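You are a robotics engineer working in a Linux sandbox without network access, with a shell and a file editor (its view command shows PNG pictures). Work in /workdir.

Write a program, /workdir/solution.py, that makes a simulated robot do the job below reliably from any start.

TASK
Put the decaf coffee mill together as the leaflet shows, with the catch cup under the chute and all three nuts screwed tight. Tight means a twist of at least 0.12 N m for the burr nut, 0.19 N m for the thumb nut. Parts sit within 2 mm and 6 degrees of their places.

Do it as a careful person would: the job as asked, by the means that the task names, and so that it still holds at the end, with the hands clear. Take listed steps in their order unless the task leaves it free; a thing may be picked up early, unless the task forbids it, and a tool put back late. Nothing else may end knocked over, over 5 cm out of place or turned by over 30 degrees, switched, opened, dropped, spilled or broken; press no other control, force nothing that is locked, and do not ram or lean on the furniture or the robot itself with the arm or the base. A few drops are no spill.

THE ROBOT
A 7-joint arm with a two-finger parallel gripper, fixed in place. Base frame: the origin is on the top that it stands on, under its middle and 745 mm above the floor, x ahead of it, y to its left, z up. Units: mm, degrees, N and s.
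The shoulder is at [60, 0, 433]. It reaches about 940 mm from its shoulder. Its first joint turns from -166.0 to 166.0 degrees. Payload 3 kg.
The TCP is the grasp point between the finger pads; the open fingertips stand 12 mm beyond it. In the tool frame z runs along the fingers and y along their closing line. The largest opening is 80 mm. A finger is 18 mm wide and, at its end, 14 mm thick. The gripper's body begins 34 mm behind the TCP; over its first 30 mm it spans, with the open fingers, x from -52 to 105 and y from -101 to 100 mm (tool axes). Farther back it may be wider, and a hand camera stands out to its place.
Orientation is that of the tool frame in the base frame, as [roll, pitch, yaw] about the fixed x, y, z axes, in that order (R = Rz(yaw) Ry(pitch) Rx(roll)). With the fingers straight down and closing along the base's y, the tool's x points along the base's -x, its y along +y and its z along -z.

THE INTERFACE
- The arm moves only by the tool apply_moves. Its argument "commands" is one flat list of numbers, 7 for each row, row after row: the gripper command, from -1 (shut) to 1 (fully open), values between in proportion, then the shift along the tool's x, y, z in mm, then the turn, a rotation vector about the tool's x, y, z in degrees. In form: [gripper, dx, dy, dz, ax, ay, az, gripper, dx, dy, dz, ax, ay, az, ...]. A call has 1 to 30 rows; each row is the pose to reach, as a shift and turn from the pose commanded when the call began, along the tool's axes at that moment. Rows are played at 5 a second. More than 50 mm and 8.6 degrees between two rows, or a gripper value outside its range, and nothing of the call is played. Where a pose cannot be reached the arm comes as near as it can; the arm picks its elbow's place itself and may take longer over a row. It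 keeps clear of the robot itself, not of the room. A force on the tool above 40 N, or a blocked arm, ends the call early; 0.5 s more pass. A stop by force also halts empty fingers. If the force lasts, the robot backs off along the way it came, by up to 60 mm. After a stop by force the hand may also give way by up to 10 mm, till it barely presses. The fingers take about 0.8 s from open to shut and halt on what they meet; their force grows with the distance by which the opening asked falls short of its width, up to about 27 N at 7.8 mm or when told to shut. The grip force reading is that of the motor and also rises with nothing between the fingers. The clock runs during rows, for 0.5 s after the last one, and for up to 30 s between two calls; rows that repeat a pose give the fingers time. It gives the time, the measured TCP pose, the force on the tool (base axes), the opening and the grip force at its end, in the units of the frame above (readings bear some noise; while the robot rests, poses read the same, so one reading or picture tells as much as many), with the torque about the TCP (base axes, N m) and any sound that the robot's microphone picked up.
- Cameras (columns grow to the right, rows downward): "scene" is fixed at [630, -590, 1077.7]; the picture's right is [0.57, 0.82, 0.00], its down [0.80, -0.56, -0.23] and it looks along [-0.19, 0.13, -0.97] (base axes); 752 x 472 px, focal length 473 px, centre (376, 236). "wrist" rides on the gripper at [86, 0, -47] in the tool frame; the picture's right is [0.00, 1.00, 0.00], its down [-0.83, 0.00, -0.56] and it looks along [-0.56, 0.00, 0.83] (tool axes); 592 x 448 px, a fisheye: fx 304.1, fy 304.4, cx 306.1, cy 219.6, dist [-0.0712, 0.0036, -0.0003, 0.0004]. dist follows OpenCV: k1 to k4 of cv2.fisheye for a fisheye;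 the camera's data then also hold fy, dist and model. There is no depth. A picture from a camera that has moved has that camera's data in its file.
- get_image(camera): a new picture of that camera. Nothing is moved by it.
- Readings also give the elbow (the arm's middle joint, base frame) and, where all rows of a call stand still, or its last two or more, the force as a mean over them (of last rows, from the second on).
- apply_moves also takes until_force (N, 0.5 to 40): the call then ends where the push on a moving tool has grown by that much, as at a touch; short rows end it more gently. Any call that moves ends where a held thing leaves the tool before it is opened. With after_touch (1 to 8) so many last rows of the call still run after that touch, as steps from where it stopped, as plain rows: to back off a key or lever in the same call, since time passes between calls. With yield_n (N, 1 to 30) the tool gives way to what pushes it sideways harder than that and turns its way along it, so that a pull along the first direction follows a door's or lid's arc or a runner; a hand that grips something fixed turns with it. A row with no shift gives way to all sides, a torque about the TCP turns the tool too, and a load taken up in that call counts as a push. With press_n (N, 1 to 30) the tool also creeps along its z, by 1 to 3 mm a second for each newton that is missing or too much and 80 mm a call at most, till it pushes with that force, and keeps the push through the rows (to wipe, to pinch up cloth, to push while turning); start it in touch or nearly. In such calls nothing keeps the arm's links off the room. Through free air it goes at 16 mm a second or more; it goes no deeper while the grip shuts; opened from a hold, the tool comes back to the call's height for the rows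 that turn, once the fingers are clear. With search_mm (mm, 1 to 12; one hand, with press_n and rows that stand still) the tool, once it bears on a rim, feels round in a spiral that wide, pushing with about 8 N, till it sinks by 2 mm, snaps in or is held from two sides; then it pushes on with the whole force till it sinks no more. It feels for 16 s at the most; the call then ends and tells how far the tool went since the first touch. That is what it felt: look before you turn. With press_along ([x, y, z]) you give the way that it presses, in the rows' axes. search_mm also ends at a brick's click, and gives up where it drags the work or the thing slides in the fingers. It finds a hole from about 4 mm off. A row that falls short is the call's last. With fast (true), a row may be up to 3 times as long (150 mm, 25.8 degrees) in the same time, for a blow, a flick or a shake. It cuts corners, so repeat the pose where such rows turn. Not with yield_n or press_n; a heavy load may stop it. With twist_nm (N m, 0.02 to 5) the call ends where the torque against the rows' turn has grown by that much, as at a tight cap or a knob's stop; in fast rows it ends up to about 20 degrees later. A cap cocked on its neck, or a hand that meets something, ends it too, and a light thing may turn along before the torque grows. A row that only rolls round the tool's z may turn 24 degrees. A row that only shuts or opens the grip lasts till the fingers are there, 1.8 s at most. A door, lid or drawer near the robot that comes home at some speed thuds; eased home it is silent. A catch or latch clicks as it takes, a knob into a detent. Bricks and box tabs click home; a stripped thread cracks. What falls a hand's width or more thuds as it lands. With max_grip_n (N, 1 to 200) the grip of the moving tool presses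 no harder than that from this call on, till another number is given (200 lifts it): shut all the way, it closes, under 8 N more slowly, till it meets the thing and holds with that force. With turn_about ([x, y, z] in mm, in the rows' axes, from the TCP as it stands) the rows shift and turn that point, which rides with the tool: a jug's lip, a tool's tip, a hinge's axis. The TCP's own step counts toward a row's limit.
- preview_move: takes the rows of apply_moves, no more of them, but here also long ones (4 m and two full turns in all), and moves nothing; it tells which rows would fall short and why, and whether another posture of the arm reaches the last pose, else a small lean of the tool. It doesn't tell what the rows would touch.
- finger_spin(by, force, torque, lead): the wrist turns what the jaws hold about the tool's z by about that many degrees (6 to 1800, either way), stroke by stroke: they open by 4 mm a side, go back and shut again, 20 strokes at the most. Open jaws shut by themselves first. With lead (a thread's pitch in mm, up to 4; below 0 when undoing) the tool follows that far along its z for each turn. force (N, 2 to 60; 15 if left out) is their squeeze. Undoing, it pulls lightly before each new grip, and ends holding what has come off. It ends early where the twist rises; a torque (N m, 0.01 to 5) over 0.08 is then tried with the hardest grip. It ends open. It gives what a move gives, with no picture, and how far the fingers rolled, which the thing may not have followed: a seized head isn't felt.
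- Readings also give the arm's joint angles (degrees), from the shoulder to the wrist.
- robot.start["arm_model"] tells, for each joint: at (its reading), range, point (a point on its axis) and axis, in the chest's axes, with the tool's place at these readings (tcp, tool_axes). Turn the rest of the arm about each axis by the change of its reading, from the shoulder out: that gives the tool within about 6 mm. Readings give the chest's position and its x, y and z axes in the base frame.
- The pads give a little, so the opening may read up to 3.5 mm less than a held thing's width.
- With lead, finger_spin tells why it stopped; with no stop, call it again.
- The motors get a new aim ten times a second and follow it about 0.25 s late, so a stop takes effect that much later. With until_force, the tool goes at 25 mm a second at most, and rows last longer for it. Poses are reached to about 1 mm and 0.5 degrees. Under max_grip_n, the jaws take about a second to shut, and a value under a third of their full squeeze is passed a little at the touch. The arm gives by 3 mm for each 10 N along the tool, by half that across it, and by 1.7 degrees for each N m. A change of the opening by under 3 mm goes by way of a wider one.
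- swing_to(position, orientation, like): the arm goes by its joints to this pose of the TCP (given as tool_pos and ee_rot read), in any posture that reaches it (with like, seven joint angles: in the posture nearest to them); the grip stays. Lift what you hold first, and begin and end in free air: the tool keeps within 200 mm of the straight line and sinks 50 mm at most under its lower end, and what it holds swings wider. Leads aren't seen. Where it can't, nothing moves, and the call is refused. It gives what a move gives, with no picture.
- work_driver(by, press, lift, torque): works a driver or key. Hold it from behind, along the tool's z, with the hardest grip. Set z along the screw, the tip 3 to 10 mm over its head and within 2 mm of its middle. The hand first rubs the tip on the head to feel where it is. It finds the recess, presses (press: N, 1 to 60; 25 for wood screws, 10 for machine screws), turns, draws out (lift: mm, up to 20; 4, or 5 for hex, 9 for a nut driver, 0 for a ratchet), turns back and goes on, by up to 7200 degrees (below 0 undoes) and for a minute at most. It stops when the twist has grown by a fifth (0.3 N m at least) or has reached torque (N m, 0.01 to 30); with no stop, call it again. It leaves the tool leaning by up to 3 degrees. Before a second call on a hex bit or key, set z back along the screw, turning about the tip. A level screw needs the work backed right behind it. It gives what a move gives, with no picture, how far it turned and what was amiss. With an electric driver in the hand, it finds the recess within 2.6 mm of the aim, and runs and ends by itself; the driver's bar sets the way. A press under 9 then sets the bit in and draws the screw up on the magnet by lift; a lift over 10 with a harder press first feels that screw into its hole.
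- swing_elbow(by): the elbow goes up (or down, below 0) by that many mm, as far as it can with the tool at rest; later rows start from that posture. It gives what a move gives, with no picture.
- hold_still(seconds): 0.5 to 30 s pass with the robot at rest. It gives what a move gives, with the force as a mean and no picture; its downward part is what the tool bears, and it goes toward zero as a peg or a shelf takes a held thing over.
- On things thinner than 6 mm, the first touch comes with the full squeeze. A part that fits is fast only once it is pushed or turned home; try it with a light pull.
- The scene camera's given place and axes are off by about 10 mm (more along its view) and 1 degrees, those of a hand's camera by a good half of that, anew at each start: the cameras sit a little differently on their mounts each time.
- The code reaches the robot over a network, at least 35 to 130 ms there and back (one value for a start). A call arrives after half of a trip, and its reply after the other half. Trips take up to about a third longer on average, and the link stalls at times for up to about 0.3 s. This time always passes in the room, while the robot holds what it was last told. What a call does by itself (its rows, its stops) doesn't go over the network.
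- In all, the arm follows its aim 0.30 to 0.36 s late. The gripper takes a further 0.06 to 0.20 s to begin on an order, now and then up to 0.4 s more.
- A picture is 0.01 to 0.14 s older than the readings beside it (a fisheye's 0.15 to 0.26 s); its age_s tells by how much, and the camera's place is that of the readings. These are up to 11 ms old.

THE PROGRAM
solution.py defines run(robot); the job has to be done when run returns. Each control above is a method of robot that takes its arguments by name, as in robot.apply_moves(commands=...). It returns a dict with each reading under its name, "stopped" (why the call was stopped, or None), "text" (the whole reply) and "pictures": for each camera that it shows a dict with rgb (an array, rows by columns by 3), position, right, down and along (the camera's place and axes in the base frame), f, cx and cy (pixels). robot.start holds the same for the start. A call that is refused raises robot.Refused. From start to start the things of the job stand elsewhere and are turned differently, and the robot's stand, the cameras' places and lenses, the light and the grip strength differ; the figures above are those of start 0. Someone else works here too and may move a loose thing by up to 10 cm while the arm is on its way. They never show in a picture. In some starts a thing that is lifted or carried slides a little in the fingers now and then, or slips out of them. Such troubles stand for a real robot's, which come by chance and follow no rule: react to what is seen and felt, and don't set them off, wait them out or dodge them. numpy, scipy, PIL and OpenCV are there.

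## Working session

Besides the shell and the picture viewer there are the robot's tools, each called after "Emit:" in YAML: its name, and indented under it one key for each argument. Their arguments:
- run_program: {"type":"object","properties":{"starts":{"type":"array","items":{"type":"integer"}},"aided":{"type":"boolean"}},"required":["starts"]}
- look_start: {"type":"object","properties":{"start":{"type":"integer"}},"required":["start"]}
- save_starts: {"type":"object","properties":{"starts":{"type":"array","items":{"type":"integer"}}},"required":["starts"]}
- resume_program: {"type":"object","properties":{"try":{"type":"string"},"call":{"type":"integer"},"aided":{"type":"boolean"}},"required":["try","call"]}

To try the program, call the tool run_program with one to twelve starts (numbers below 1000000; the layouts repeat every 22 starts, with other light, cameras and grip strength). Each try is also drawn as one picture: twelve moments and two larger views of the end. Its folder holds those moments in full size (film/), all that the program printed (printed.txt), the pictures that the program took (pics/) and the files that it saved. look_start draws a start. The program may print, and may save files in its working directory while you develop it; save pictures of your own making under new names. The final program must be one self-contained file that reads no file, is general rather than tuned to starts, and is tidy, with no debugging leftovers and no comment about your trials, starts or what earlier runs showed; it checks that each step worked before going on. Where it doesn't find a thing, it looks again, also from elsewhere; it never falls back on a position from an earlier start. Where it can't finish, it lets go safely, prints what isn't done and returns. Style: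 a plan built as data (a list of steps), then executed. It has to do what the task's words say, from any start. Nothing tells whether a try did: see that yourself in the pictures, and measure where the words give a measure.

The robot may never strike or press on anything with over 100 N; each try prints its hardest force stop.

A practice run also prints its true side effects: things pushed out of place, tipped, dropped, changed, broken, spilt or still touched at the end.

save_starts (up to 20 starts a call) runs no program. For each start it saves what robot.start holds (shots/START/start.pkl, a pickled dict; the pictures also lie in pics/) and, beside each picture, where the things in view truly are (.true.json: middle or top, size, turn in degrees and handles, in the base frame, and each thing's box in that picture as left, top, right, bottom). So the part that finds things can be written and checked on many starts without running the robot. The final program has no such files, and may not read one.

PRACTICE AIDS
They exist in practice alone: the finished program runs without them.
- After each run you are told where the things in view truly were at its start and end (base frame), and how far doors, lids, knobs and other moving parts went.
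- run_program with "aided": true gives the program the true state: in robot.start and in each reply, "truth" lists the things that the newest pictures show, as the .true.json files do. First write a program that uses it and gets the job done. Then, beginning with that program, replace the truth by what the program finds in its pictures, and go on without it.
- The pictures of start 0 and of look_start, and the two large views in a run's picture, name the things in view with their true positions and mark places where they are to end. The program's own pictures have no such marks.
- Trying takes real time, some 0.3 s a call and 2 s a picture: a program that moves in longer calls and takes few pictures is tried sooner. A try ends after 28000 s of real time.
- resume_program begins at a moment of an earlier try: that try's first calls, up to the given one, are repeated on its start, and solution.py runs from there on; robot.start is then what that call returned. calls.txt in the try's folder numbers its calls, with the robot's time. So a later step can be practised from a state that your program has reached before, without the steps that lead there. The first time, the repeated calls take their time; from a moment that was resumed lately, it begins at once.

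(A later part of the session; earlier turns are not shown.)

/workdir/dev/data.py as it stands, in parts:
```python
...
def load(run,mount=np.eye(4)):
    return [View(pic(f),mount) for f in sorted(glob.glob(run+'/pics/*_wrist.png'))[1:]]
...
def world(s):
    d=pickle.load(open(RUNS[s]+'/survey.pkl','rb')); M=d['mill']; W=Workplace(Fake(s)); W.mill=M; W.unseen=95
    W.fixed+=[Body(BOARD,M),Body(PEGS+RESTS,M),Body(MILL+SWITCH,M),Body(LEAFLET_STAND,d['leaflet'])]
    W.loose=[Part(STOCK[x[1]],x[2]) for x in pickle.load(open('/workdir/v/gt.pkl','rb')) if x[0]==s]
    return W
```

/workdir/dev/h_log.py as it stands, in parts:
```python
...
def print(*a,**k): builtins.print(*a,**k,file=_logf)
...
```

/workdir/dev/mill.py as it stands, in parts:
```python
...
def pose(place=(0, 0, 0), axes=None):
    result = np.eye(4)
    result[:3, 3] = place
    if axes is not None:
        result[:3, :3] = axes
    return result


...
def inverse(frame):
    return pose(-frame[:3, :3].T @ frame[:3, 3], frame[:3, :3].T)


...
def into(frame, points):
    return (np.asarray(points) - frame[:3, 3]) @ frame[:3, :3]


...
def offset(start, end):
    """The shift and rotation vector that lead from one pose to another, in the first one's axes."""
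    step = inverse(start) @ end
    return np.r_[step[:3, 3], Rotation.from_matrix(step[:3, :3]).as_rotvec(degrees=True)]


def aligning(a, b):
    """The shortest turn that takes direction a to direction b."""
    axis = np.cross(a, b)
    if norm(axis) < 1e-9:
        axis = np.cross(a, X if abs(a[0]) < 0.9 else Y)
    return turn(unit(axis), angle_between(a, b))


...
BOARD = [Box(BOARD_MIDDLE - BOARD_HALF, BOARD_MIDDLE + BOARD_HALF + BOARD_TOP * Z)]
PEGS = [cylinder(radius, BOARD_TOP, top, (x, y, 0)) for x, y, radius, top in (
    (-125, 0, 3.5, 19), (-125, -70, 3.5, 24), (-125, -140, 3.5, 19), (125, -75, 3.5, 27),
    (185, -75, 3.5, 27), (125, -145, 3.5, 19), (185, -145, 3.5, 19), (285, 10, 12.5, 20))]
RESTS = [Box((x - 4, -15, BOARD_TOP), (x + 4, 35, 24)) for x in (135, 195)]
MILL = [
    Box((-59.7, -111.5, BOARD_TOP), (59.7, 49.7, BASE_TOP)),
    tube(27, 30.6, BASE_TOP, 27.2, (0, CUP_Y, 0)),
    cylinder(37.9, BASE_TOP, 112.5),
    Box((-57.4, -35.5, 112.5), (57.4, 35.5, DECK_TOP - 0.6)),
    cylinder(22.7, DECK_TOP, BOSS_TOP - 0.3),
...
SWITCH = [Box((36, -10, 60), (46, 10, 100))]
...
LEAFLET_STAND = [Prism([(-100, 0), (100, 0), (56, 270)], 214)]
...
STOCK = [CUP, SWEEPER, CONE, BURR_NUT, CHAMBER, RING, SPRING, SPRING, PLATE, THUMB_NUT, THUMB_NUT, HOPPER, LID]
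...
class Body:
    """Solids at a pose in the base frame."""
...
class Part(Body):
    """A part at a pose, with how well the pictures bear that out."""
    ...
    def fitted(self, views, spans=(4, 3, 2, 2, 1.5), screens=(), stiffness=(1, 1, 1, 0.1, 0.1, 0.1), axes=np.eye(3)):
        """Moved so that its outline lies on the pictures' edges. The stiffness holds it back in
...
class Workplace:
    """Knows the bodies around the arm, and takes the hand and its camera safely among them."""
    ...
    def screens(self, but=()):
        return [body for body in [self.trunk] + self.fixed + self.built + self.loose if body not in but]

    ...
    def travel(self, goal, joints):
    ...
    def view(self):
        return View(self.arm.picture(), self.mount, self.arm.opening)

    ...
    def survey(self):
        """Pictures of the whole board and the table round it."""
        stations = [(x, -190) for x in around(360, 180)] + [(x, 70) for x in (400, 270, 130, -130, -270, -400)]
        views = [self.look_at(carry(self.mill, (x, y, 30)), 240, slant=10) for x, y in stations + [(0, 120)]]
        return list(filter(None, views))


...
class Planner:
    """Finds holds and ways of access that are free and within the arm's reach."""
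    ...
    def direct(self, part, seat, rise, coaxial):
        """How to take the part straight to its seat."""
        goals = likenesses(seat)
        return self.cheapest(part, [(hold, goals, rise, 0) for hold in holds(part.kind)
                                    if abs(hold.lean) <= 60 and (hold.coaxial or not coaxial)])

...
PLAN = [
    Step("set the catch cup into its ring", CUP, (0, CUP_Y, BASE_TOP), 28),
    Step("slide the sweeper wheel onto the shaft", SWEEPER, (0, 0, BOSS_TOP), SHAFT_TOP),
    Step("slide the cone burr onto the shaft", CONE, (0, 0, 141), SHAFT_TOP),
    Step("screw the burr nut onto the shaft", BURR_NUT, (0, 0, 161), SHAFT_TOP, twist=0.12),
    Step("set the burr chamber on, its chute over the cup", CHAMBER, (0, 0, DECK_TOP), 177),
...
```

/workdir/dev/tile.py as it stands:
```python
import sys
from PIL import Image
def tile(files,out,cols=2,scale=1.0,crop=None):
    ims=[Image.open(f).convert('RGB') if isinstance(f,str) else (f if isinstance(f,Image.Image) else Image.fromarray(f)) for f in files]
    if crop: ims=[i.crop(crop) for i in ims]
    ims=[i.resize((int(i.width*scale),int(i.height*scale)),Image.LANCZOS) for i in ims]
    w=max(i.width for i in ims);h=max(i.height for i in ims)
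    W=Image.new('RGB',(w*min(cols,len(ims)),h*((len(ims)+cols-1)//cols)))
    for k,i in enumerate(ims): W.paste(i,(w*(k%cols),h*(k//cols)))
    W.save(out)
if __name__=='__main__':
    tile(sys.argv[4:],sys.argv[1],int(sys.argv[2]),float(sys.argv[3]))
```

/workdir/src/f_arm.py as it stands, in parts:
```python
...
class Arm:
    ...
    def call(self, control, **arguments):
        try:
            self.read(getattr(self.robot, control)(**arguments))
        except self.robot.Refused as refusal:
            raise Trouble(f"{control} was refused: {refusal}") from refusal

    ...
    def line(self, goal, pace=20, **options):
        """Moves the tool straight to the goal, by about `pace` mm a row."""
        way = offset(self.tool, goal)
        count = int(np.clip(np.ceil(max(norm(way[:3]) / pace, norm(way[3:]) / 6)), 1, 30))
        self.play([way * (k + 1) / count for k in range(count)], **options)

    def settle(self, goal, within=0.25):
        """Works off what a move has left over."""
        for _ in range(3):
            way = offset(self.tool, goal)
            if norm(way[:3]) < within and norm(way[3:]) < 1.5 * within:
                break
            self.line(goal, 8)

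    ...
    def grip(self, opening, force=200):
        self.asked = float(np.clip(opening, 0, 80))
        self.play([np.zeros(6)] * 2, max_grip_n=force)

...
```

```bash
cd /workdir && cat src/f_arm.py src/g_cell.py
```

```text
# ---------------------------------------------------------------------------------------------
# The arm: kinematics, free space and moves
# ---------------------------------------------------------------------------------------------

class Trouble(Exception):
    """Something did not go as planned."""


class Kinematics:
    """The arm's joints as robot.start describes them. All methods take many postures at once."""

    ROOM = np.array([15, 15, 15, 8, 15, 12, 18])     # how far the joints like to stay from their ends

    def __init__(self, start):
        model, chest = start["arm_model"], np.array(start["chest position"])
        self.at, (self.low, self.high) = np.array(model["at"]), np.array(model["range"]).T
        self.points, self.axes = np.array(model["point"]) + chest, unit(model["axis"])
        axes = Rotation.from_matrix(np.array(model["tool_axes"]).T).as_matrix()
        self.tool = pose(model["tcp"] + chest, axes)
        elbow, wrist, axis = self.points[3], self.points[4], self.axes
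        balls = [(2, self.points[2] - k * axis[2], 70) for k in (0, 100)]
        balls += [(3, elbow + k * axis[3], 68) for k in (-55, 55)]
        balls += [(4, wrist - k * axis[4], 62) for k in (384, 300, 220)]
        balls += [(4, wrist - k * axis[4] + out * axis[5], r) for k, out, r in ((160, 45, 50), (80, 75, 45), (0, 75, 55))]
        balls += [(5, wrist, 58)]
        balls += [(6, carry(self.tool, (x, 0, z)), r)
                  for x, z, r in ((0, -240, 52), (0, -195, 52), (0, -145, 48), (-55, -130, 34))]
        self.ball_links, self.ball_points, self.ball_radii = map(np.array, zip(*balls))

    def links(self, joints):
        """How each link has moved from the described posture."""
        joints = np.atleast_2d(joints)
        turns = Rotation.from_rotvec(((joints - self.at)[..., None] * self.axes).reshape(-1, 3), degrees=True)
        steps = np.tile(np.eye(4), (len(joints), 7, 1, 1))
        steps[..., :3, :3] = turns.as_matrix().reshape(-1, 7, 3, 3)
        steps[..., :3, 3] = self.points - np.einsum("njab,jb->nja", steps[..., :3, :3], self.points)
        for k in range(1, 7):
            steps[:, k] = steps[:, k - 1] @ steps[:, k]
        return steps

    def tools(self, joints):
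        return self.links(joints)[:, 6] @ self.tool

    def balls(self, joints):
        links = self.links(joints)[:, self.ball_links]
        return np.einsum("njab,jb->nja", links[..., :3, :3], self.ball_points) + links[..., :3, 3]

    def seeds(self, tools):
        """Rough postures for the tool poses. Close to the shoulder, the wrist stands aside."""
        seeds = np.tile([0, 20, 0, 115, 0, 55, 0.0], (len(tools), 1))
        out = tools[:, :3, 3] - 210 * tools[:, :3, 2] - self.points[1]
        yaw = np.degrees(np.arctan2(tools[:, 1, 0] + tools[:, 0, 1], tools[:, 0, 0] - tools[:, 1, 1]))
        mid_roll = (self.low[6] + self.high[6]) / 2
        roll = (bearing(out.T) - yaw - mid_roll) % 360 - 180
        aside = np.sign(roll) * np.interp(norm(out), (230, 330, 380), (90, 40, 0))
        seeds[aside != 0] = 0, 10, 0, 160, 0, 15, 0
        seeds[:, 0], seeds[:, 4], seeds[:, 6] = bearing(out.T) + 0.25 * aside, aside, mid_roll + roll - 0.75 * aside
        return seeds

    def solve(self, tools, seeds=None):
        """Postures with the elbow up for the tool poses, and which of them reach their pose."""
        tools = np.asarray(tools).reshape(-1, 4, 4)
        low, high = self.low + 4, self.high - 4
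        joints = np.clip(self.seeds(tools) if seeds is None else np.tile(seeds, (len(tools), 1)), low, high)
        for ease in [1.0] * (16 if seeds is None else 6) + [0.0] * 5:
            links = self.links(joints)
            now = links[:, 6] @ self.tool
            twist = Rotation.from_matrix(tools[:, :3, :3] @ now[:, :3, :3].transpose(0, 2, 1)).as_rotvec()
            miss = np.hstack([tools[:, :3, 3] - now[:, :3, 3], 300 * twist])
            axes = np.einsum("njab,jb->nja", links[..., :3, :3], self.axes)
            pivots = np.einsum("njab,jb->nja", links[..., :3, :3], self.points) + links[..., :3, 3]
            terms = np.radians(np.concatenate([np.cross(axes, now[:, None, :3, 3] - pivots), 300 * axes], 2))
            cramped = joints - np.clip(joints, self.low + self.ROOM, self.high - self.ROOM)
            springs, stops = ease * np.array([0, 0, 0.03, 0, 0.004, 0, 0]), ease * np.array([1, 1, 1, 10, 1, 1, 1]) / 20
            matrix = terms @ terms.transpose(0, 2, 1) + (springs + stops * (cramped != 0) + 0.03)[..., None] * np.eye(7)
            pull = terms @ miss[..., None] - (springs * joints + stops * cramped)[..., None]
            step = np.linalg.solve(matrix, pull)[..., 0]
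            joints = np.clip(joints + step / np.maximum(np.abs(step).max(axis=1) / 20, 1)[:, None], low, high)
        return joints, (norm(miss) < 0.5) & (np.abs(joints[:, 2]) < 70) & (joints[:, 3] > 36)

    def strain(self, joints):
        """Grows as a posture nears the joints' ends or leans the elbow."""
        room = np.minimum(joints - self.low, self.high - joints) / (1.3 * self.ROOM)
        room[..., 3] = np.minimum(room[..., 3], (joints[..., 3] - 30) / 20)
        return np.sum(np.maximum(1 - room, 0) ** 2, axis=-1) + (joints[..., 2] / 40) ** 2 + (joints[..., 4] / 120) ** 2


@functools.lru_cache(maxsize=64)
def hand_balls(opening, step):
    """The hand's surface as small balls, whose radius is the gap that it has to keep."""
    tips, body = skin(fingers(opening), step), skin(HAND_BODY, 1.5 * step + 3)
    return np.vstack([tips, body]), np.r_[np.full(len(tips), 0.8), np.full(len(body), 3.5)]


def lowest(frames, points):
    """For each frame, the height of the lowest of the points."""
    return (frames[:, 2, :3] @ points.T).min(axis=1) + frames[:, 2, 3]


def clearance(bodies, frames, points, radii, enough):
    """The least gap between the bodies and the balls, which are put at each of the frames."""
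    frames = np.asarray(frames).reshape(-1, 4, 4)
    radii = np.tile(np.broadcast_to(radii, len(points)), len(frames))
    points = (points @ frames[:, :3, :3].transpose(0, 2, 1) + frames[:, None, :3, 3]).reshape(-1, 3)
    for body in bodies:
        enough = body.clearance(points, radii, enough)
        if enough < -5:
            break
    return enough


class Arm:
    """The robot's controls, with its latest readings."""

    def __init__(self, robot):
        self.robot = robot
        self.asked = 80
        self.read(robot.start)

    def read(self, reply):
        self.tool = pose(reply["tool_pos"], Rotation.from_euler("xyz", reply["ee_rot"], degrees=True).as_matrix())
        self.joints = np.array(reply["joint angles"])
        self.opening = reply["gripper_width"]
        self.force, self.torque = np.array(reply["contact_force"]), np.array(reply["wrist_torque"])
        self.stopped, self.text = reply["stopped"], reply["text"]

    def call(self, control, **arguments):
        try:
            self.read(getattr(self.robot, control)(**arguments))
        except self.robot.Refused as refusal:
            raise Trouble(f"{control} was refused: {refusal}") from refusal

    def play(self, steps, **options):
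        rows = [[self.asked / 40 - 1, *step] for step in steps]
        self.call("apply_moves", commands=np.ravel(rows).tolist(), **options)

    def line(self, goal, pace=20, **options):
        """Moves the tool straight to the goal, by about `pace` mm a row."""
        way = offset(self.tool, goal)
        count = int(np.clip(np.ceil(max(norm(way[:3]) / pace, norm(way[3:]) / 6)), 1, 30))
        self.play([way * (k + 1) / count for k in range(count)], **options)

    def settle(self, goal, within=0.25):
        """Works off what a move has left over."""
        for _ in range(3):
            way = offset(self.tool, goal)
            if norm(way[:3]) < within and norm(way[3:]) < 1.5 * within:
                break
            self.line(goal, 8)

    def swing(self, goal, joints):
        angles = Rotation.from_matrix(goal[:3, :3]).as_euler("xyz", degrees=True)
        self.call("swing_to", position=goal[:3, 3].tolist(), orientation=angles.tolist(), like=joints.tolist())

    def grip(self, opening, force=200):
        self.asked = float(np.clip(opening, 0, 80))
        self.play([np.zeros(6)] * 2, max_grip_n=force)

    def rest(self):
        self.call("hold_still", seconds=0.5)

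    def picture(self, camera="wrist"):
        self.rest()
        return self.robot.get_image(camera=camera)["pictures"][camera]


# ---------------------------------------------------------------------------------------------
# The workplace: what stands where, and how to get about in it
# ---------------------------------------------------------------------------------------------

class Workplace:
    """Knows the bodies around the arm, and takes the hand and its camera safely among them."""

    TRAVEL_GAP = 22

    def __init__(self, robot):
        self.arm = Arm(robot)
        self.kinematics = Kinematics(robot.start)
        self.mount = np.eye(4)
        self.mill = None
        self.table = Body([Box((-2000, -2000, -100), (2000, 2000, 0))])
        self.trunk = Body(ROBOT_TRUNK)
        self.fixed = [Body(ROBOT_PLATE)]
        self.unseen = 270
        self.loose, self.built = [], []
        self.load = None

    def obstacles(self, but=()):
        bodies = [self.table, self.trunk] + self.fixed + self.built + self.loose
        return [body for body in bodies if body not in but]

    def screens(self, but=()):
        return [body for body in [self.trunk] + self.fixed + self.built + self.loose if body not in but]

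    def arm_gap(self, joints):
        """The least gap round the links. They stay over the table and the robot's own plate, since
        walls may stand anywhere else."""
        balls, radii = self.kinematics.balls(joints), self.kinematics.ball_radii
        outer = self.kinematics.ball_links >= 5
        gap = self.trunk.clearance(balls[:, outer].reshape(-1, 3), np.tile(radii[outer], len(balls)), 30) + 8
        gap = clearance(self.obstacles([self.trunk]), np.eye(4), balls.reshape(-1, 3), np.tile(radii, len(balls)), gap)
        if self.mill is not None:
            corners = into(self.mill, skin(ROBOT_PLATE[:1], 500))[:, :2]
            low, high = np.minimum(corners.min(axis=0), (-700, -600)), np.maximum(corners.max(axis=0), (640, 350))
            local = into(self.mill, balls)[..., :2]
            gap = min(gap, np.min(np.minimum(local - low, high - local).min(axis=2) - radii))
        return gap

    def travel_balls(self):
        points, radii = hand_balls(self.arm.opening, 10)
        if self.load is not None:
            held = carry(self.load.frame, skin(self.load.solids, 10))
            points, radii = np.vstack([points, held]), np.r_[radii, np.ones(len(held))]
        return points, radii

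    def swing_is_free(self, start, end, balls, gap):
        count = int(np.abs((end - start) * (1, 1, 0.6, 1, 0.5, 0.5, 0.25)).sum() / 1.5) + 3
        path = np.linspace(start, end, count)
        tools = self.kinematics.tools(path)
        places = tools[:, :3, 3]
        abroad = np.minimum(norm((places - places[0])[:, :2]), norm((places - places[-1])[:, :2])) > 40
        if self.load is not None:
            forward = -into(self.mill, places)[:, 1]
            if forward.max() > max(forward[0], forward[-1], 200) + 5:
                return False
        return (norm(places - np.linspace(places[0], places[-1], count)).max() < 130
                and np.all(lowest(tools[abroad], balls[0]) > self.unseen)
                and places[:, 2].min() > places[[0, -1], 2].min() - 25
                and self.arm_gap(path[1:]) > 0
                and clearance(self.obstacles(), tools[1:], *balls, gap) >= gap)

    def waypoints(self, tool):
        """Poses over the given one, and nearer to the middle of the arm's reach."""
        out = (tool[:3, 3] - self.kinematics.points[0]) * (1, 1, 0)
        upright = aligning(tool[:3, 2], -Z)[:3, :3] @ tool[:3, :3]
        leans = [tool[:3, :3]] + [upright] * int(angle_between(tool[:3, 2], -Z) > 10)
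        heights = [tool[2, 3] + 50] + [z for z in (190, 270, 340, 420) if z > tool[2, 3] + 80]
        return [pose((*(tool[:3, 3] + share * (520 - norm(out)) * unit(out))[:2], z), axes)
                for z in heights for share in (0, 0.2, 0.5, 1) for axes in leans]

    def route(self, goal, joints):
        """The postures of a short free way to the goal."""
        vias = self.waypoints(self.arm.tool) + self.waypoints(goal)
        vias += self.waypoints(self.kinematics.tools((self.arm.joints + joints) / 2)[0])
        postures, reached = self.kinematics.solve(vias)
        nodes = np.vstack([self.arm.joints, joints, postures[reached]])
        tools = [self.arm.tool, goal] + list(np.array(vias)[reached])
        balls = self.travel_balls()
        gaps = [clearance(self.obstacles(), tool, *balls, self.TRAVEL_GAP + 4) - 4 for tool in tools]
        cost = 25 + norm((nodes[:, None] - nodes) * (1, 1, 1, 1, 0.6, 0.6, 0.4))
        cost[:, [k for k in range(2, len(nodes)) if gaps[k] < self.TRAVEL_GAP / 2 or self.arm_gap(nodes[k]) < 5]] = np.inf
        free = set()
        for _ in range(400):
            total, before = dijkstra(cost, indices=0, return_predecessors=True)
            if np.isinf(total[1]):
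                break
            way = [1]
            while way[0]:
                way.insert(0, before[way[0]])
            for a, b in zip(way, way[1:]):
                if (a, b) not in free and not self.swing_is_free(nodes[a], nodes[b], balls, min(gaps[a], gaps[b])):
                    cost[a, b] = np.inf
                    break
                free.add((a, b))
            else:
                return [(tools[k], nodes[k]) for k in way[1:]]
        return None

    def travel(self, goal, joints):
        route = self.route(goal, joints)
        if route is None:
            raise Trouble("there is no free way for the arm")
        for tool, posture in route:
            self.arm.swing(tool, posture)
            if self.arm.stopped:
                raise Trouble(f"the arm was stopped on its way: {self.arm.stopped}")

    def view(self):
        return View(self.arm.picture(), self.mount, self.arm.opening)

    def look_at(self, target, distance, earlier=(), slant=15, but=(), roll_apart=0):
        """A picture of the target from about that distance and slant, from another side than the
        earlier views."""
        options = list(itertools.product((1, 1.25, 1.6, 2.1), (0, 15, 30, 45), range(0, 360, 30), range(0, 360, 45)))
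        far, lean, side, roll = np.array([o for o in options if o[1] or not o[2]], float).T
        back = np.sin(np.radians(lean))[:, None] * heading(side) + np.cos(np.radians(lean))[:, None] * Z
        right = unit(np.cross(heading(roll), back))
        cameras = np.tile(np.eye(4), (len(far), 1, 1))
        cameras[:, :3] = np.stack([right, np.cross(right, back), -back, target + distance * far[:, None] * back], 2)
        tools = cameras @ inverse(HAND_CAMERA)
        balls = self.travel_balls()
        joints, reached = self.kinematics.solve(tools)
        reached &= lowest(tools, balls[0]) > self.unseen + 10
        cost = (4 * (far - 1) + np.abs(lean - slant) / 30 + (angle_between(tools[:, :3, 2], -Z) / 45) ** 2
                + self.kinematics.strain(joints) + norm(joints - self.arm.joints) / 200)
        for view in earlier:
            cost += 4 * np.maximum(1 - angle_between(back, view.eye - target) / 40, 0)
            if roll_apart:
                cost += 3 * np.maximum(1 - angle_between(right, view.frame[:3, 0]) / roll_apart, 0)
        tries = 0
        for k in sorted(np.flatnonzero(reached), key=cost.__getitem__):
            if (any(body.hides(cameras[k, :3, 3], target[None])[0] for body in self.screens(but))
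                    or clearance(self.obstacles(), tools[k], *balls, 30) < 28 or self.arm_gap(joints[k]) < 15):
                continue
            try:
                self.travel(tools[k], joints[k])
                return self.view()
            except Trouble:
                tries += 1
                if tries == 4:
                    break
        return None

    def find_fixtures(self):
        """Finds the board with the mill and the leaflet, and how the hand camera sits."""
        overview = [View(picture) for picture in self.arm.robot.start["pictures"].values()]
        board = find_board(overview)
        for side in (0, 50, -50, 100, -100):
            if board is None:
                overview += filter(None, [self.look_at(500 * heading(side), 450), View(self.arm.picture("scene"))])
                board = find_board(overview)
        if board is None:
            raise Trouble("the parts board was not found")
        views = []
        for x in (-200, 0, 200):
            views += filter(None, [self.look_at(carry(board, (x, 0, 0)), 430, views[-1:], roll_apart=60)])
        board = find_board(overview + views)
        if board is None or not views:
            raise Trouble("the parts board could not be looked at")
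        self.mill, self.mount = calibrate(views, find_mill(views, board), self.mount)
        self.fixed += [Body(BOARD, self.mill), Body(PEGS + RESTS, self.mill), Body(MILL + SWITCH, self.mill)]
        for x in (-250, 50):
            views += filter(None, [self.look_at(carry(self.mill, (x, 170, 100)), 380, slant=25)])
        score, leaflet = find_leaflet(views, self.mill)
        behind = Body([Box((-520, 130, 0), (100, 400, 270))], self.mill)
        self.fixed.append(Body(LEAFLET_STAND, leaflet) if score > 0.3 else behind)
        self.unseen = 95
        close = []
        for _ in range(4):
            close += filter(None, [self.look_at(carry(self.mill, (0, -10, 140)), 190, close, 30, self.fixed, 90)])
        self.mill, self.mount = calibrate(views + close, self.mill, self.mount)
        if edge_score(close, Body(MILL, self.mill))[0] < 0.3:
            raise Trouble("the mill was not found")
        self.fixed[1:4] = [Body(body.solids, self.mill) for body in self.fixed[1:4]]
        return views + close

    def survey(self):
        """Pictures of the whole board and the table round it."""
        stations = [(x, -190) for x in around(360, 180)] + [(x, 70) for x in (400, 270, 130, -130, -270, -400)]
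        views = [self.look_at(carry(self.mill, (x, y, 30)), 240, slant=10) for x, y in stations + [(0, 120)]]
        return list(filter(None, views))
```

```bash
cd /workdir && cat src/h_grasp.py src/j_plan.py dev/data.py dev/h_log.py dev/h_survey.py dev/g1.py dev/build.py
```

```text
# ---------------------------------------------------------------------------------------------
# Choosing how to take a part
# ---------------------------------------------------------------------------------------------

YAWS = [turn(Z, yaw) for yaw in range(0, 360, 45)]
LEANS = [turn(X, 180) @ turn(Y, lean) for lean in range(-25, 51, 5)]


@dataclass(eq=False)
class Hold:
    """A way to hold a part: the tool's pose in the part's frame."""
    tool: np.ndarray
    width: float
    lean: float
    coaxial: bool
    cost: float


@dataclass
class Access:
    """A straight way for the hand from a hovering pose down to a tool pose."""
    tool: np.ndarray
    hover: np.ndarray
    joints: np.ndarray
    opening: float
    cost: float


def pad_contact(tool, band):
    """The length along which the pads touch the band."""
    line = into(tool, np.arange(band[1] + 0.25, band[2], 0.5)[:, None] * Z)
    return 0.5 * np.sum((np.abs(line[:, 0]) <= 9) & (np.abs(line[:, 2] - 3) <= 9))


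@functools.cache
def holds(kind):
    """All ways to hold a part; the firmer, the cheaper."""
    found, bulk = [], [Body(kind.solids + list(kind.extras))]
    leans = range(-180, 180, 15 if len(kind.grips) > 3 else 5)
    for band, (spin, shift), lean, aside in itertools.product(kind.bands, kind.grips, leans, around(7, 3.5)):
        width, low, high = band
        if aside and width > 30:
            continue
        for height in np.arange(low - 7.5, high + 8, np.clip((high - low) // 3 / 2, 1.5, 4)):
            tool = pose((0.93 * aside, 0, height)) @ turn(X, 180) @ turn(Y, lean) @ pose(-3 * Z)
            contact = pad_contact(tool, band)
            tool = turn(Z, spin) @ pose(shift * X) @ tool
            if contact >= min(4.5, high - low) and clearance(bulk, tool, *hand_balls(width + 3, 4), 1) > 0.3:
                cost = (8 / min(contact, 15) + np.hypot(height - kind.balance, 2 * shift) / 80 + (aside / 7) ** 2
                        + abs(lean) / 200 + kind.bands.index(band))
                found.append(Hold(tool, width, lean, not lean and not aside, cost))
    return found


def likenesses(part):
    """The poses at which the part would be the same as it is."""
    kind = part.kind
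    if not kind.keyed and 3 < part.tilt < 177:
        part = part.turned(turn(Z, bearing(part.frame[2])))
    return np.array([part.frame @ pose(kind.middle) @ turn(X, flip) @ turn(Z, spin) @ pose(-kind.middle)
                     for spin in range(0, 360, kind.period if kind.keyed else 15)
                     for flip in ((0, 180) if kind.reversible else (0,))])


def awkwardness(tools):
    """Grows as the fingers point less straight down, and as they close less level."""
    slant, roll = angle_between(tools[..., :3, 2], -Z), np.abs(angle_between(tools[..., :3, 1], Z) - 90)
    return np.where((slant < 62) & (roll < 30), (slant / 45) ** 2 + (roll / 25) ** 2, np.inf)


class Planner:
    """Finds holds and ways of access that are free and within the arm's reach."""

    def __init__(self, workplace):
        self.workplace, self.kinematics = workplace, workplace.kinematics

    def access(self, frames, hold, part, rise, picking, limit=np.inf):
        """The best access for that hold, with the part at any of the frames."""
        tools = frames @ hold.tool
        points, radii = hand_balls(hold.width + 5, 12)
        costs = awkwardness(tools)
        keep = (costs < limit) & (lowest(tools, points) > 1)
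        if not keep.any():
            return None
        frames, tools, costs = frames[keep], tools[keep], costs[keep]
        obstacles, best = self.workplace.obstacles([part]), None
        keep = [clearance(obstacles, tool, points, radii, 1) > 0 for tool in tools]
        if not any(keep):
            return None
        frames, tools = frames[keep], tools[keep]
        joints, reached = self.kinematics.solve(tools)
        costs = costs[keep] + self.kinematics.strain(joints)
        for k in sorted(np.flatnonzero(reached), key=costs.__getitem__):
            if costs[k] >= limit:
                break
            ways = [Z] + [-tools[k, :3, 2]] * int(picking and tools[k, 2, 2] > -0.99)
            for (way, detour), play in itertools.product(zip(ways, (0, 0.3)), (16, 7) if picking else (9, 5)):
                found = self.approach(Part(part.kind, frames[k]), tools[k], joints[k], rise * way,
                                      min(hold.width + play, 80), obstacles, picking)
                if found is not None:
                    found.cost += costs[k] + detour + 0.5 * (play < 8)
                    if found.cost < limit:
                        best, limit = found, found.cost
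                    break
        return best

    def approach(self, part, tool, joints, way, opening, obstacles, picking):
        """The access along that way, if it is free."""
        balls = hand_balls(opening, 4)
        if clearance(obstacles, tool, *balls, 1) < 0.3:
            return None
        shifts = np.array([pose(share * way) for share in np.linspace(0, 1, int(norm(way) / 9) + 2)])
        beside = [body for body in obstacles if body is not self.workplace.table and body.solids is not BOARD]
        room = clearance(beside, shifts @ tool, *balls, 10)
        if (room < 0.3 or clearance([part], shifts[1:] @ tool, *balls, 1) < 0.3
                or picking and clearance(beside, shifts[1:] @ part.frame, part.kind.skin, 0, 1) < -1.5):
            return None
        postures, reached = self.kinematics.solve(shifts[[0, -1]] @ tool, joints)
        if not reached.all() or np.ptp(postures, axis=0).max() > 40 or self.workplace.arm_gap(postures) < 3:
            return None
        return Access(tool, shifts[-1] @ tool, postures[1], opening, 0.8 * (1 - room / 10) ** 2)

    def cheapest(self, part, options):
        """The best of the options, each a hold with the frames at which the part may be put, how
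        far the hand rises there and what that costs: the hold, the access to take and that to put."""
        best, limit, frames, picks = None, np.inf, likenesses(part), {}
        bounds = [(awkwardness(frames @ hold.tool).min(), awkwardness(goals @ hold.tool).min(), hold.cost + cost)
                  for hold, goals, _, cost in options]
        for k in np.argsort(np.sum(bounds, axis=1)):
            (hold, goals, rise, _), (_, least_put, cost) = options[k], bounds[k]
            if sum(bounds[k]) >= limit:
                break
            if hold not in picks:
                picks[hold] = self.access(frames, hold, part, 45, True, limit - hold.cost)
            pick = picks[hold]
            put = pick and self.access(goals, hold, part, rise, False, limit - cost - pick.cost)
            if put:
                best, limit = (hold, pick, put), cost + pick.cost + put.cost - 0.15
            limit -= 0.01
        return best

    def direct(self, part, seat, rise, coaxial):
        """How to take the part straight to its seat."""
        goals = likenesses(seat)
        return self.cheapest(part, [(hold, goals, rise, 0) for hold in holds(part.kind)
                                    if abs(hold.lean) <= 60 and (hold.coaxial or not coaxial)])

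    def parking_places(self, part):
        """Free places on the board, the roomiest first."""
        mill = self.workplace.mill
        others = [body for body in self.workplace.screens([part]) if body.solids is not BOARD]
        local = lattice(around(300, 20), around(100, 20), [0]).reshape(-1, 3)
        places = carry(mill, local + BOARD_MIDDLE + BOARD_TOP * Z)
        room = np.minimum([clearance(others, pose(place), np.array([8 * Z, 70 * Z]), 0, 110) for place in places],
                          (BOARD_HALF - np.abs(local))[:, :2].min(axis=1))
        merit = room - np.abs(norm(places) - 540) / 8 - norm(places - part.middle) / 30 - 1e3 * (room < part.reach + 12)
        chosen = []
        while len(chosen) < 3:
            chosen.append(places[merit.argmax()])
            merit[norm(places - chosen[-1]) < 70] = -np.inf
        return chosen

    @staticmethod
    def parkings(kind, hold, places):
        """The options for setting a held part down; the more upright it ends, the cheaper."""
        spots = np.array([pose(place) @ yaw for place in places for yaw in YAWS])
        options = []
        for leaning in LEANS:
            frame = leaning @ inverse(hold.tool)
            tilt = angle_between(frame[:3, 2], Z)
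            rest = kind.comes_to_rest(tilt)
            if abs(tilt - rest) < (22 if 90 in kind.rests else 65):
                frame = pose(-carry(frame, kind.middle) * (1, 1, 0) - lowest(frame[None], kind.hull) * Z) @ frame
                wrong = min(rest, 180 - rest) if kind.reversible else rest
                options.append((hold, spots @ frame, 45, wrong / 4 + abs(tilt - rest) / 4))
        return sorted(options, key=lambda option: option[3])[:3]

    def by_parking(self, part):
        """How to take the part to where it can be taken better."""
        places, frames = self.parking_places(part), likenesses(part)
        return self.cheapest(part, [option for hold in holds(part.kind) if awkwardness(frames @ hold.tool).min() < np.inf
                                    for option in self.parkings(part.kind, hold, places)])


# ---------------------------------------------------------------------------------------------
# The plan
# ---------------------------------------------------------------------------------------------

@dataclass
class Step:
    """One part to put on. Places and heights are in the mill's frame."""
    words: str
    kind: Kind
    seat: tuple          # where the middle of its underside belongs
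    entry: float         # the height at which its underside meets what guides it
    twist: float = 0     # for a nut: how tight it has to be, in N m


PLAN = [
    Step("set the catch cup into its ring", CUP, (0, CUP_Y, BASE_TOP), 28),
    Step("slide the sweeper wheel onto the shaft", SWEEPER, (0, 0, BOSS_TOP), SHAFT_TOP),
    Step("slide the cone burr onto the shaft", CONE, (0, 0, 141), SHAFT_TOP),
    Step("screw the burr nut onto the shaft", BURR_NUT, (0, 0, 161), SHAFT_TOP, twist=0.12),
    Step("set the burr chamber on, its chute over the cup", CHAMBER, (0, 0, DECK_TOP), 177),
    Step("set the ring burr into the chamber", RING, (0, 0, 144), 177),
    Step("slide a spring onto the left post", SPRING, (-POST_X, 0, DECK_TOP), POST_TOP),
    Step("slide a spring onto the right post", SPRING, (POST_X, 0, DECK_TOP), POST_TOP),
    Step("slide the bridge plate onto both posts", PLATE, (0, 0, 166), POST_TOP),
    Step("screw a thumb nut onto the left post", THUMB_NUT, (-POST_X, 0, 174), POST_TOP, twist=0.19),
    Step("screw a thumb nut onto the right post", THUMB_NUT, (POST_X, 0, 174), POST_TOP, twist=0.19),
    Step("set the hopper into the bridge plate", HOPPER, (0, 0, 167), 177),
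    Step("put the lid on the hopper", LID, (0, 0, 239), 246),
]
import os; os.environ["OMP_NUM_THREADS"]=os.environ["OPENBLAS_NUM_THREADS"]="1"
import sys; sys.path.insert(0,'/workdir/dev')
from mill import *
import pickle,time,json,glob,os
from PIL import Image
from tile import tile
np.set_printoptions(precision=2,suppress=True,linewidth=170)
def pic(f):
    p=json.load(open(f[:-4]+'.json')); p['rgb']=np.array(Image.open(f).convert('RGB')); return p
def load(run,mount=np.eye(4)):
    return [View(pic(f),mount) for f in sorted(glob.glob(run+'/pics/*_wrist.png'))[1:]]
def truth(s):
    T={}
    for f in glob.glob(f'/workdir/shots/{s%22}/pics/*.true.json'):
        for t in json.load(open(f))['things']: T[(t['name'],tuple(t['centre']))]=t
    return list(T.values())
MILLS={0:(276,-375,90),10:(460,1,135)}
def tmill(s):
    m=[(*t['centre'][:2],t['yaw']) for t in truth(s) if t['name']=='mill base'] or [MILLS[s%22]]
    return pose((*m[0][:2],0))@turn(Z,m[0][2])@pose((0,31,0))
def over(v,bodies,centre=None,half=60,out=300,gain=1.0,spacing=3,label=''):
    c=v.project(bodies[0].middle if centre is None else centre); sc=out/(2*half)
    A=np.array([[sc,0,(half-c[0])*sc],[0,sc,(half-c[1])*sc]])
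    im=cv2.warpAffine(v.rgb,A,(out,out),flags=cv2.INTER_CUBIC); im=(255*(im/255.)**(1/gain)).astype(np.uint8)
    for b,col in zip(bodies,[(0,255,0),(255,0,255),(255,255,0),(0,255,255)]*9):
        for q in v.trace(b,spacing)[1]@A[:,:2].T+A[:,2]: cv2.circle(im,(int(round(q[0])),int(round(q[1]))),1 if out>250 else 0,col,-1)
    cv2.putText(im,label,(3,13),0,0.42,(255,255,0),1)
    return im
RUNS={int(r.split('start')[1]):r for r in sorted(glob.glob('/workdir/runs/00[789]_*')+glob.glob('/workdir/runs/011_*')) if os.path.exists(r+'/survey.pkl')}
def scene(s):
    r=RUNS[s]; d=pickle.load(open(r+'/survey.pkl','rb')); M=d['mill']
    fixed=[Body(ROBOT_TRUNK),Body(ROBOT_PLATE),Body(BOARD,M),Body(PEGS+RESTS,M),Body(MILL+SWITCH,M),Body(LEAFLET_STAND,d['leaflet'])]
    return load(r,d['mount']),M,fixed
def table_body(vs,M):
    sc,e=best_standing(vs,[Box((-500,0,-1),(500,1,0))],M@pose((0,-300,0)),[0],around(70,1),[0],1,8)
    return Body([Box((-900,0,-30),(900,800,0))],e),sc
def true_parts(s):
    import re
    return [t for t in truth(s) if t['name'] in [k.name for k in STOCK]]
def centre(p): return carry(p.frame,(p.kind.skin.min(0)+p.kind.skin.max(0))/2)
def places(vs,M,fixed):
    tb=find_table(vs,M); ey=into(M,tb.frame[:3,3])[1]
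    return raised_places(vs,M,((-500,ey,6),(500,260,96)),tb,[Body(BOARD+PEGS+RESTS+MILL[:2],M)],[fixed[0],fixed[1],fixed[5],Body(MILL[2:]+SWITCH,M)])
class Fake:
    def __init__(s,k): s.start=pickle.load(open(f'/workdir/shots/{k}/start.pkl','rb'))
def world(s):
    d=pickle.load(open(RUNS[s]+'/survey.pkl','rb')); M=d['mill']; W=Workplace(Fake(s)); W.mill=M; W.unseen=95
    W.fixed+=[Body(BOARD,M),Body(PEGS+RESTS,M),Body(MILL+SWITCH,M),Body(LEAFLET_STAND,d['leaflet'])]
    W.loose=[Part(STOCK[x[1]],x[2]) for x in pickle.load(open('/workdir/v/gt.pkl','rb')) if x[0]==s]
    return W
import pickle, time, json
np.set_printoptions(precision=2, suppress=True, linewidth=170)
_call=Arm.call
_STD=('time_s','tool_pos','ee_rot','contact_force','wrist_torque','gripper_','joint angles','elbow','chest','joints allow','stops so','mean force')
def _logged(self,control,**a):
    try: _call(self,control,**a)
    except Trouble as e:
        print('   !!',e); raise
    extra=' | '.join(l for l in self.text.split('\n') if not l.startswith(_STD))
    opt={k:v for k,v in a.items() if k not in('commands','position','orientation','like','seconds')}
    dq=f" dq={np.abs(self.joints-a['like']).max():.0f} q={self.joints.round().astype(int)}" if 'like' in a else ''
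    if control!='hold_still' or extra:
        print(f"   [{self.text.split()[1]}] {control[:5]} p={self.tool[:3,3]} tilt={angle_between(self.tool[:3,2],-Z):.1f} w={self.opening} F={self.force} Tz={self.torque[2]}{dq} {opt or ''} {extra}")
Arm.call=_logged
def true_mill(robot,T=None):
    for t in T or robot.get_image(camera='wrist').get('truth') or []:
        if t['name']=='mill base': return pose((*t['centre'][:2],0))@turn(Z,t['yaw'])@pose((0,31,0))
import builtins
_logf=open('log.txt','w',buffering=1)
def print(*a,**k): builtins.print(*a,**k,file=_logf)
def say(*a): builtins.print(*a); print(*a)
def run(robot):
    t0=time.time(); c0=time.process_time()
    W=Workplace(robot)
    a=W.find_fixtures()
    print('fix',time.time()-t0,time.process_time()-c0)
    b=W.survey()
    pickle.dump(dict(mill=W.mill,mount=W.mount,na=len(a),nb=len(b),leaflet=W.fixed[-1].frame),open('survey.pkl','wb'))
    say('mill',carry(W.mill,(0,-31,0)),bearing(W.mill[:3,0]),'mount',offset(np.eye(4),W.mount),'leaflet',W.fixed[-1].frame[:2,3],bearing(W.fixed[-1].frame[:3,0]),len(a),len(b),time.time()-t0,time.process_time()-c0)
from data import *
from multiprocessing import Pool
def lean(T): return int(round(90-angle_between(T[:3,0],Z)))
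def go(W,a,load=None):
    W.load=load; r=W.route(a.hover,a.joints); W.arm.tool,W.arm.joints=a.hover,a.joints
    return '' if r else ' NOROUTE'
def f(s):
    W=world(s); P=Planner(W); out=f'{s}:'; t0=time.process_time()
    for st in PLAN:
        part=[p for p in W.loose if p.kind is st.kind][0]; seat=Part(st.kind,W.mill@pose(st.seat)); t=time.process_time(); o=''; tilt=part.tilt
        for _ in range(4):
            r=P.direct(part,seat,st.entry-st.seat[2]+25,st.twist>0); d=bool(r)
            r=r or P.by_parking(part)
            if not r: o+=' NONE'; break
            h,a,b=r; W.arm.opening=a.opening; o+=go(W,a); W.loose.remove(part); o+=go(W,b,Part(st.kind,inverse(h.tool)))
            c=h.cost+a.cost+b.cost
            if d:
                if c>float(sys.argv[2]) or o: o+=f' h{h.lean}/{h.cost:.1f} pick{lean(a.tool)}/{a.cost:.1f} put{lean(b.tool)}/{b.cost:.1f}'
                break
            p=Part(st.kind,b.tool@inverse(h.tool)); rest=st.kind.comes_to_rest(p.tilt); o+=f' park({lean(a.tool)}/{a.cost:.1f},{lean(b.tool)})->{p.tilt:.0f}/{rest}'
            p=p.moved(turn(unit(np.cross(Z,p.frame[:3,2])),rest-p.tilt)); part=p.moved(pose((12-lowest(p.frame[None],p.kind.hull)[0])*Z)); W.loose.append(part)
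        W.built.append(seat); t=time.process_time()-t
        if o or t>15: out+=f' [{st.kind.name} {tilt:.0f}{o} {t:.0f}s]'
    print(out,f'{time.process_time()-t0:.0f}s',flush=True)
if __name__=='__main__':
    t=time.time(); print([len(holds(k)) for k in dict.fromkeys(STOCK)],time.time()-t)
    with Pool(2) as p: p.map(f,eval(sys.argv[1]),1)
import glob,sys
src=''.join(open(f).read() for f in sorted(glob.glob('/workdir/src/*.py')))
open('/workdir/dev/mill.py','w').write(src)
for h in sys.argv[1:]: src+='\n\n'+open(f'/workdir/dev/{h}.py').read()
open('/workdir/solution.py','w').write(src)
```

View /workdir/start0/pics/000_scene.png

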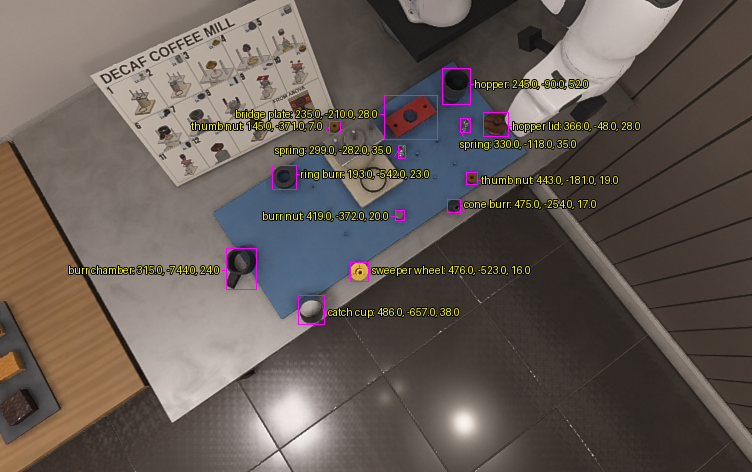

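```bash
cd /workdir && ls runs v | head -120; python3 -c "
import json,glob
for f in glob.glob('shots/1/pics/*.true.json'):
    d=json.load(open(f)); print(f, list(d))
    for t in d['things'][:30]: print(t)
    break
"
```

```text
runs:
002_start1
004_start7
005_start11
006_start16
007_start16
007_start7
007_start8
008_start0
008_start1
008_start10
008_start12
008_start2
008_start3
008_start4
008_start5
008_start6
008_start9
009_start11
009_start13
009_start14
009_start15
009_start17
009_start18
009_start19
009_start20
009_start21
010_start11
011_start19

v:
a.png
b.png
found0.pkl
found1.pkl
found10.pkl
found11.pkl
found12.pkl
found13.pkl
found14.pkl
found15.pkl
found16.pkl
found17.pkl
found18.pkl
found19.pkl
found2.pkl
found20.pkl
found21.pkl
found3.pkl
found4.pkl
found5.pkl
found6.pkl
found7.pkl
found8.pkl
found9.pkl
gt.pkl
par0.pkl
par1.pkl
sc0.png
sc1.png
sc2.png
sc3.png
shots/1/pics/000_wrist.true.json ['time_s', 'things']
{'name': 'catch cup', 'centre': [628.0, -126.0, 43.0], 'size': [52.0, 52.0, 62.0], 'yaw': -167.0, 'tilt': 0, 'foot_top_z': [12.0, 74.0], 'box': [384, 255, 422, 301]}
{'name': 'sweeper wheel', 'centre': [526.0, 51.0, 20.0], 'size': [42.0, 42.0, 16.0], 'yaw': 159.0, 'tilt': 0, 'foot_top_z': [12.0, 28.0], 'box': [483, 210, 501, 229]}
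{'name': 'cone burr', 'centre': [527.0, -218.0, 22.0], 'size': [30.0, 29.0, 20.0], 'yaw': -17.0, 'tilt': 0, 'foot_top_z': [12.0, 32.0], 'box': [345, 213, 364, 234]}
{'name': 'burr chamber', 'centre': [716.0, -33.0, 23.0], 'size': [58.0, 93.0, 32.0], 'yaw': -141.0, 'tilt': 18, 'foot_top_z': [-3.0, 50.0], 'box': [409, 280, 450, 316]}
{'name': 'ring burr', 'centre': [732.0, -308.0, 19.0], 'size': [54.0, 54.0, 22.0], 'yaw': 171.0, 'tilt': 26, 'foot_top_z': [-7.0, 45.0], 'box': [286, 297, 314, 318]}
{'name': 'bridge plate', 'centre': [315.0, 18.0, 28.0], 'size': [116.0, 56.0, 8.0], 'yaw': 135.0, 'tilt': 0, 'foot_top_z': [24.0, 32.0], 'box': [467, 59, 547, 155]}
{'name': 'spring', 'centre': [588.0, -58.0, 35.0], 'size': [15.0, 14.0, 46.0], 'yaw': 102.0, 'tilt': 0, 'foot_top_z': [12.0, 58.0], 'box': [431, 244, 449, 267]}
{'name': 'spring', 'centre': [258.0, -57.0, 23.0], 'size': [15.0, 14.0, 46.0], 'yaw': -177.0, 'tilt': 0, 'foot_top_z': [0.0, 46.0], 'box': [463, 56, 490, 74]}
{'name': 'hopper', 'centre': [237.0, 246.0, 40.0], 'size': [60.0, 60.0, 79.0], 'yaw': 154.0, 'tilt': 0, 'foot_top_z': [0.0, 79.0], 'box': [567, 68, 612, 127]}
{'name': 'hopper lid', 'centre': [397.0, 212.0, 28.0], 'size': [60.0, 60.0, 31.0], 'yaw': -84.0, 'tilt': 0, 'foot_top_z': [12.0, 43.0], 'box': [551, 149, 574, 183]}
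{'name': 'burr nut', 'centre': [791.0, -256.0, 8.0], 'size': [22.0, 22.0, 16.0], 'yaw': -144.0, 'tilt': 0, 'foot_top_z': [0.0, 16.0], 'box': [319, 314, 330, 325]}
{'name': 'thumb nut', 'centre': [489.0, 102.0, 19.0], 'size': [26.0, 25.0, 14.0], 'yaw': -46.0, 'tilt': 0, 'foot_top_z': [12.0, 26.0], 'box': [512, 198, 524, 213]}
{'name': 'thumb nut', 'centre': [419.0, 18.0, 19.0], 'size': [26.0, 25.0, 14.0], 'yaw': 139.0, 'tilt': 0, 'foot_top_z': [12.0, 26.0], 'box': [490, 159, 505, 178]}
{'name': 'coffee mill leaflet', 'centre': [367.0, -355.0, 133.0], 'size': [420.0, 193.0, 265.0], 'yaw': 145.0, 'tilt': 0, 'foot_top_z': [0.0, 265.0], 'box': [108, -92, 417, 355]}
{'name': 'mill base', 'centre': [460.0, -70.0, 100.0], 'size': [120.0, 162.0, 175.0], 'yaw': 135.0, 'tilt': 0, 'foot_top_z': [12.0, 187.0], 'box': [391, 122, 519, 273]}
```

```bash
cd /workdir && cat > dev/h_known.py <<'EOF'
import os,glob
def known(robot):
    s=int(os.getcwd().split('start')[1].split('_')[0])
    r=[r for r in sorted(glob.glob(f'/workdir/runs/0[01]*_start{s}')) if os.path.exists(r+'/survey.pkl')][-1]
    d=pickle.load(open(r+'/survey.pkl','rb')); M=d['mill']; W=Workplace(robot); W.mill=M; W.mount=d['mount']; W.unseen=95
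    W.fixed+=[Body(BOARD,M),Body(PEGS+RESTS,M),Body(MILL+SWITCH,M),Body(LEAFLET_STAND,d['leaflet'])]
    W.loose=[Part(STOCK[x[1]],x[2],1.0) for x in pickle.load(open('/workdir/v/gt.pkl','rb')) if x[0]==s]
    return W
EOF
cat > dev/h_x1.py <<'EOF'
def one(W,P,st):
    arm=W.arm
    part=[p for p in W.loose if p.kind is st.kind][0]; seat=Part(st.kind,W.mill@pose(st.seat))
    print('==',st.words)
    h,a,b=P.direct(part,seat,st.entry-st.seat[2]+25,st.twist>0)
    arm.grip(a.opening); W.travel(a.hover,a.joints); arm.settle(a.hover)
    v=W.view(); p2=part.fitted([v],screens=W.screens([part]),stiffness=(1,1,300,100,100,1))
    print('hover fit',offset(part.frame,p2.frame),p2.score,'hold',h.lean,h.tool[:3,3])
    tool=pose(p2.middle-part.middle)@a.tool
    arm.line(tool,5,until_force=6); arm.settle(tool)
    arm.grip(0,25)
    held=inverse(arm.tool)@p2.frame
    W.loose.remove(part)
    arm.line(a.hover,10)
    v=W.view(); p3=Part(st.kind,arm.tool@held); p4=p3.fitted([v],stiffness=(1,1,30,30,3,3),axes=arm.tool[:3,:3])
    print('in hand',arm.tool[:3,:3].T@(p4.middle-p3.middle),p4.tilt,p4.score)
    held=inverse(arm.tool)@p4.frame; W.load=Part(st.kind,held)
    W.travel(b.hover,b.joints)
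    def aim(dz):
        now=arm.tool@held; R=aligning(now[:3,2],Z)[:3,:3]@now[:3,:3]
        if st.kind.keyed: R=(b.tool@inverse(h.tool))[:3,:3]
        return pose(seat.frame[:3,3]+dz*Z,R)@inverse(held)
    up=st.entry-st.seat[2]
    arm.line(aim(up+4),6); arm.settle(aim(up+4))
    v=W.view(); p3=Part(st.kind,arm.tool@held); p4=p3.fitted([v],stiffness=(1,1,30,30,3,3),axes=arm.tool[:3,:3])
    print('in hand2',arm.tool[:3,:3].T@(p4.middle-p3.middle),p4.tilt,p4.score)
    arm.line(aim(-3),2,until_force=4)
    z=(arm.tool@held)[2,3]; say(st.kind.name,'z',round(z,1),'of',st.seat[2],'F',arm.force)
    if st.twist:
        for k in range(4):
            arm.call('finger_spin',by=720,lead=1.5,torque=st.twist*1.3)
            say(arm.text.split('\n')[-3:],(arm.tool@held)[2,3])
            v=W.view()
            if 'twist' in arm.text or 'torque ' in arm.text: break
    arm.grip(b.opening)
    W.load=None; W.built.append(seat)
    arm.line(pose((up+25)*Z)@arm.tool,10)
    v=W.view(); p=seat.fitted([v],screens=W.screens([seat]),stiffness=(30,30,1,30,30,3))
    say('   seen',into(W.mill,p.frame[:3,3]),round(p.tilt,1),round(p.score,2))
def run(robot):
    W=known(robot); P=Planner(W)
    for st in PLAN[:4]: one(W,P,st)
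EOF
python3 dev/build.py h_log h_known h_x1 && cd dev && python3 -c "
from data import *
for s in range(22):
    W=world(s); print(s,len(W.loose),[(p.kind.name,int(p.tilt)) for p in W.loose if p.tilt>3])
"
```

```text
0 13 [('catch cup', 19), ('sweeper wheel', 25), ('cone burr', 38), ('burr chamber', 13)]
1 13 [('burr chamber', 18), ('ring burr', 26)]
2 13 [('hopper lid', 22)]
3 13 [('ring burr', 30), ('spring', 89)]
4 13 [('catch cup', 15), ('spring', 3)]
5 13 [('catch cup', 89), ('ring burr', 6), ('hopper lid', 5), ('thumb nut', 180)]
6 13 [('burr chamber', 17), ('burr nut', 180), ('thumb nut', 31)]
7 13 [('sweeper wheel', 20), ('hopper', 8), ('thumb nut', 28)]
8 13 [('ring burr', 6)]
9 13 [('ring burr', 6)]
10 13 [('sweeper wheel', 18), ('thumb nut', 24)]
11 13 []
12 13 [('cone burr', 26), ('spring', 3), ('hopper lid', 15), ('thumb nut', 52)]
13 13 [('cone burr', 35), ('hopper', 76), ('hopper lid', 27)]
14 13 []
15 13 [('sweeper wheel', 23), ('hopper', 76), ('hopper lid', 27)]
16 13 [('spring', 89), ('hopper', 76), ('thumb nut', 180)]
17 13 [('thumb nut', 180)]
18 13 [('catch cup', 20), ('spring', 88), ('hopper', 75), ('hopper lid', 16)]
19 13 [('sweeper wheel', 23), ('ring burr', 16), ('hopper lid', 25), ('thumb nut', 28)]
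20 13 [('burr chamber', 19), ('ring burr', 23)]
21 13 [('hopper', 75), ('thumb nut', 57)]
```

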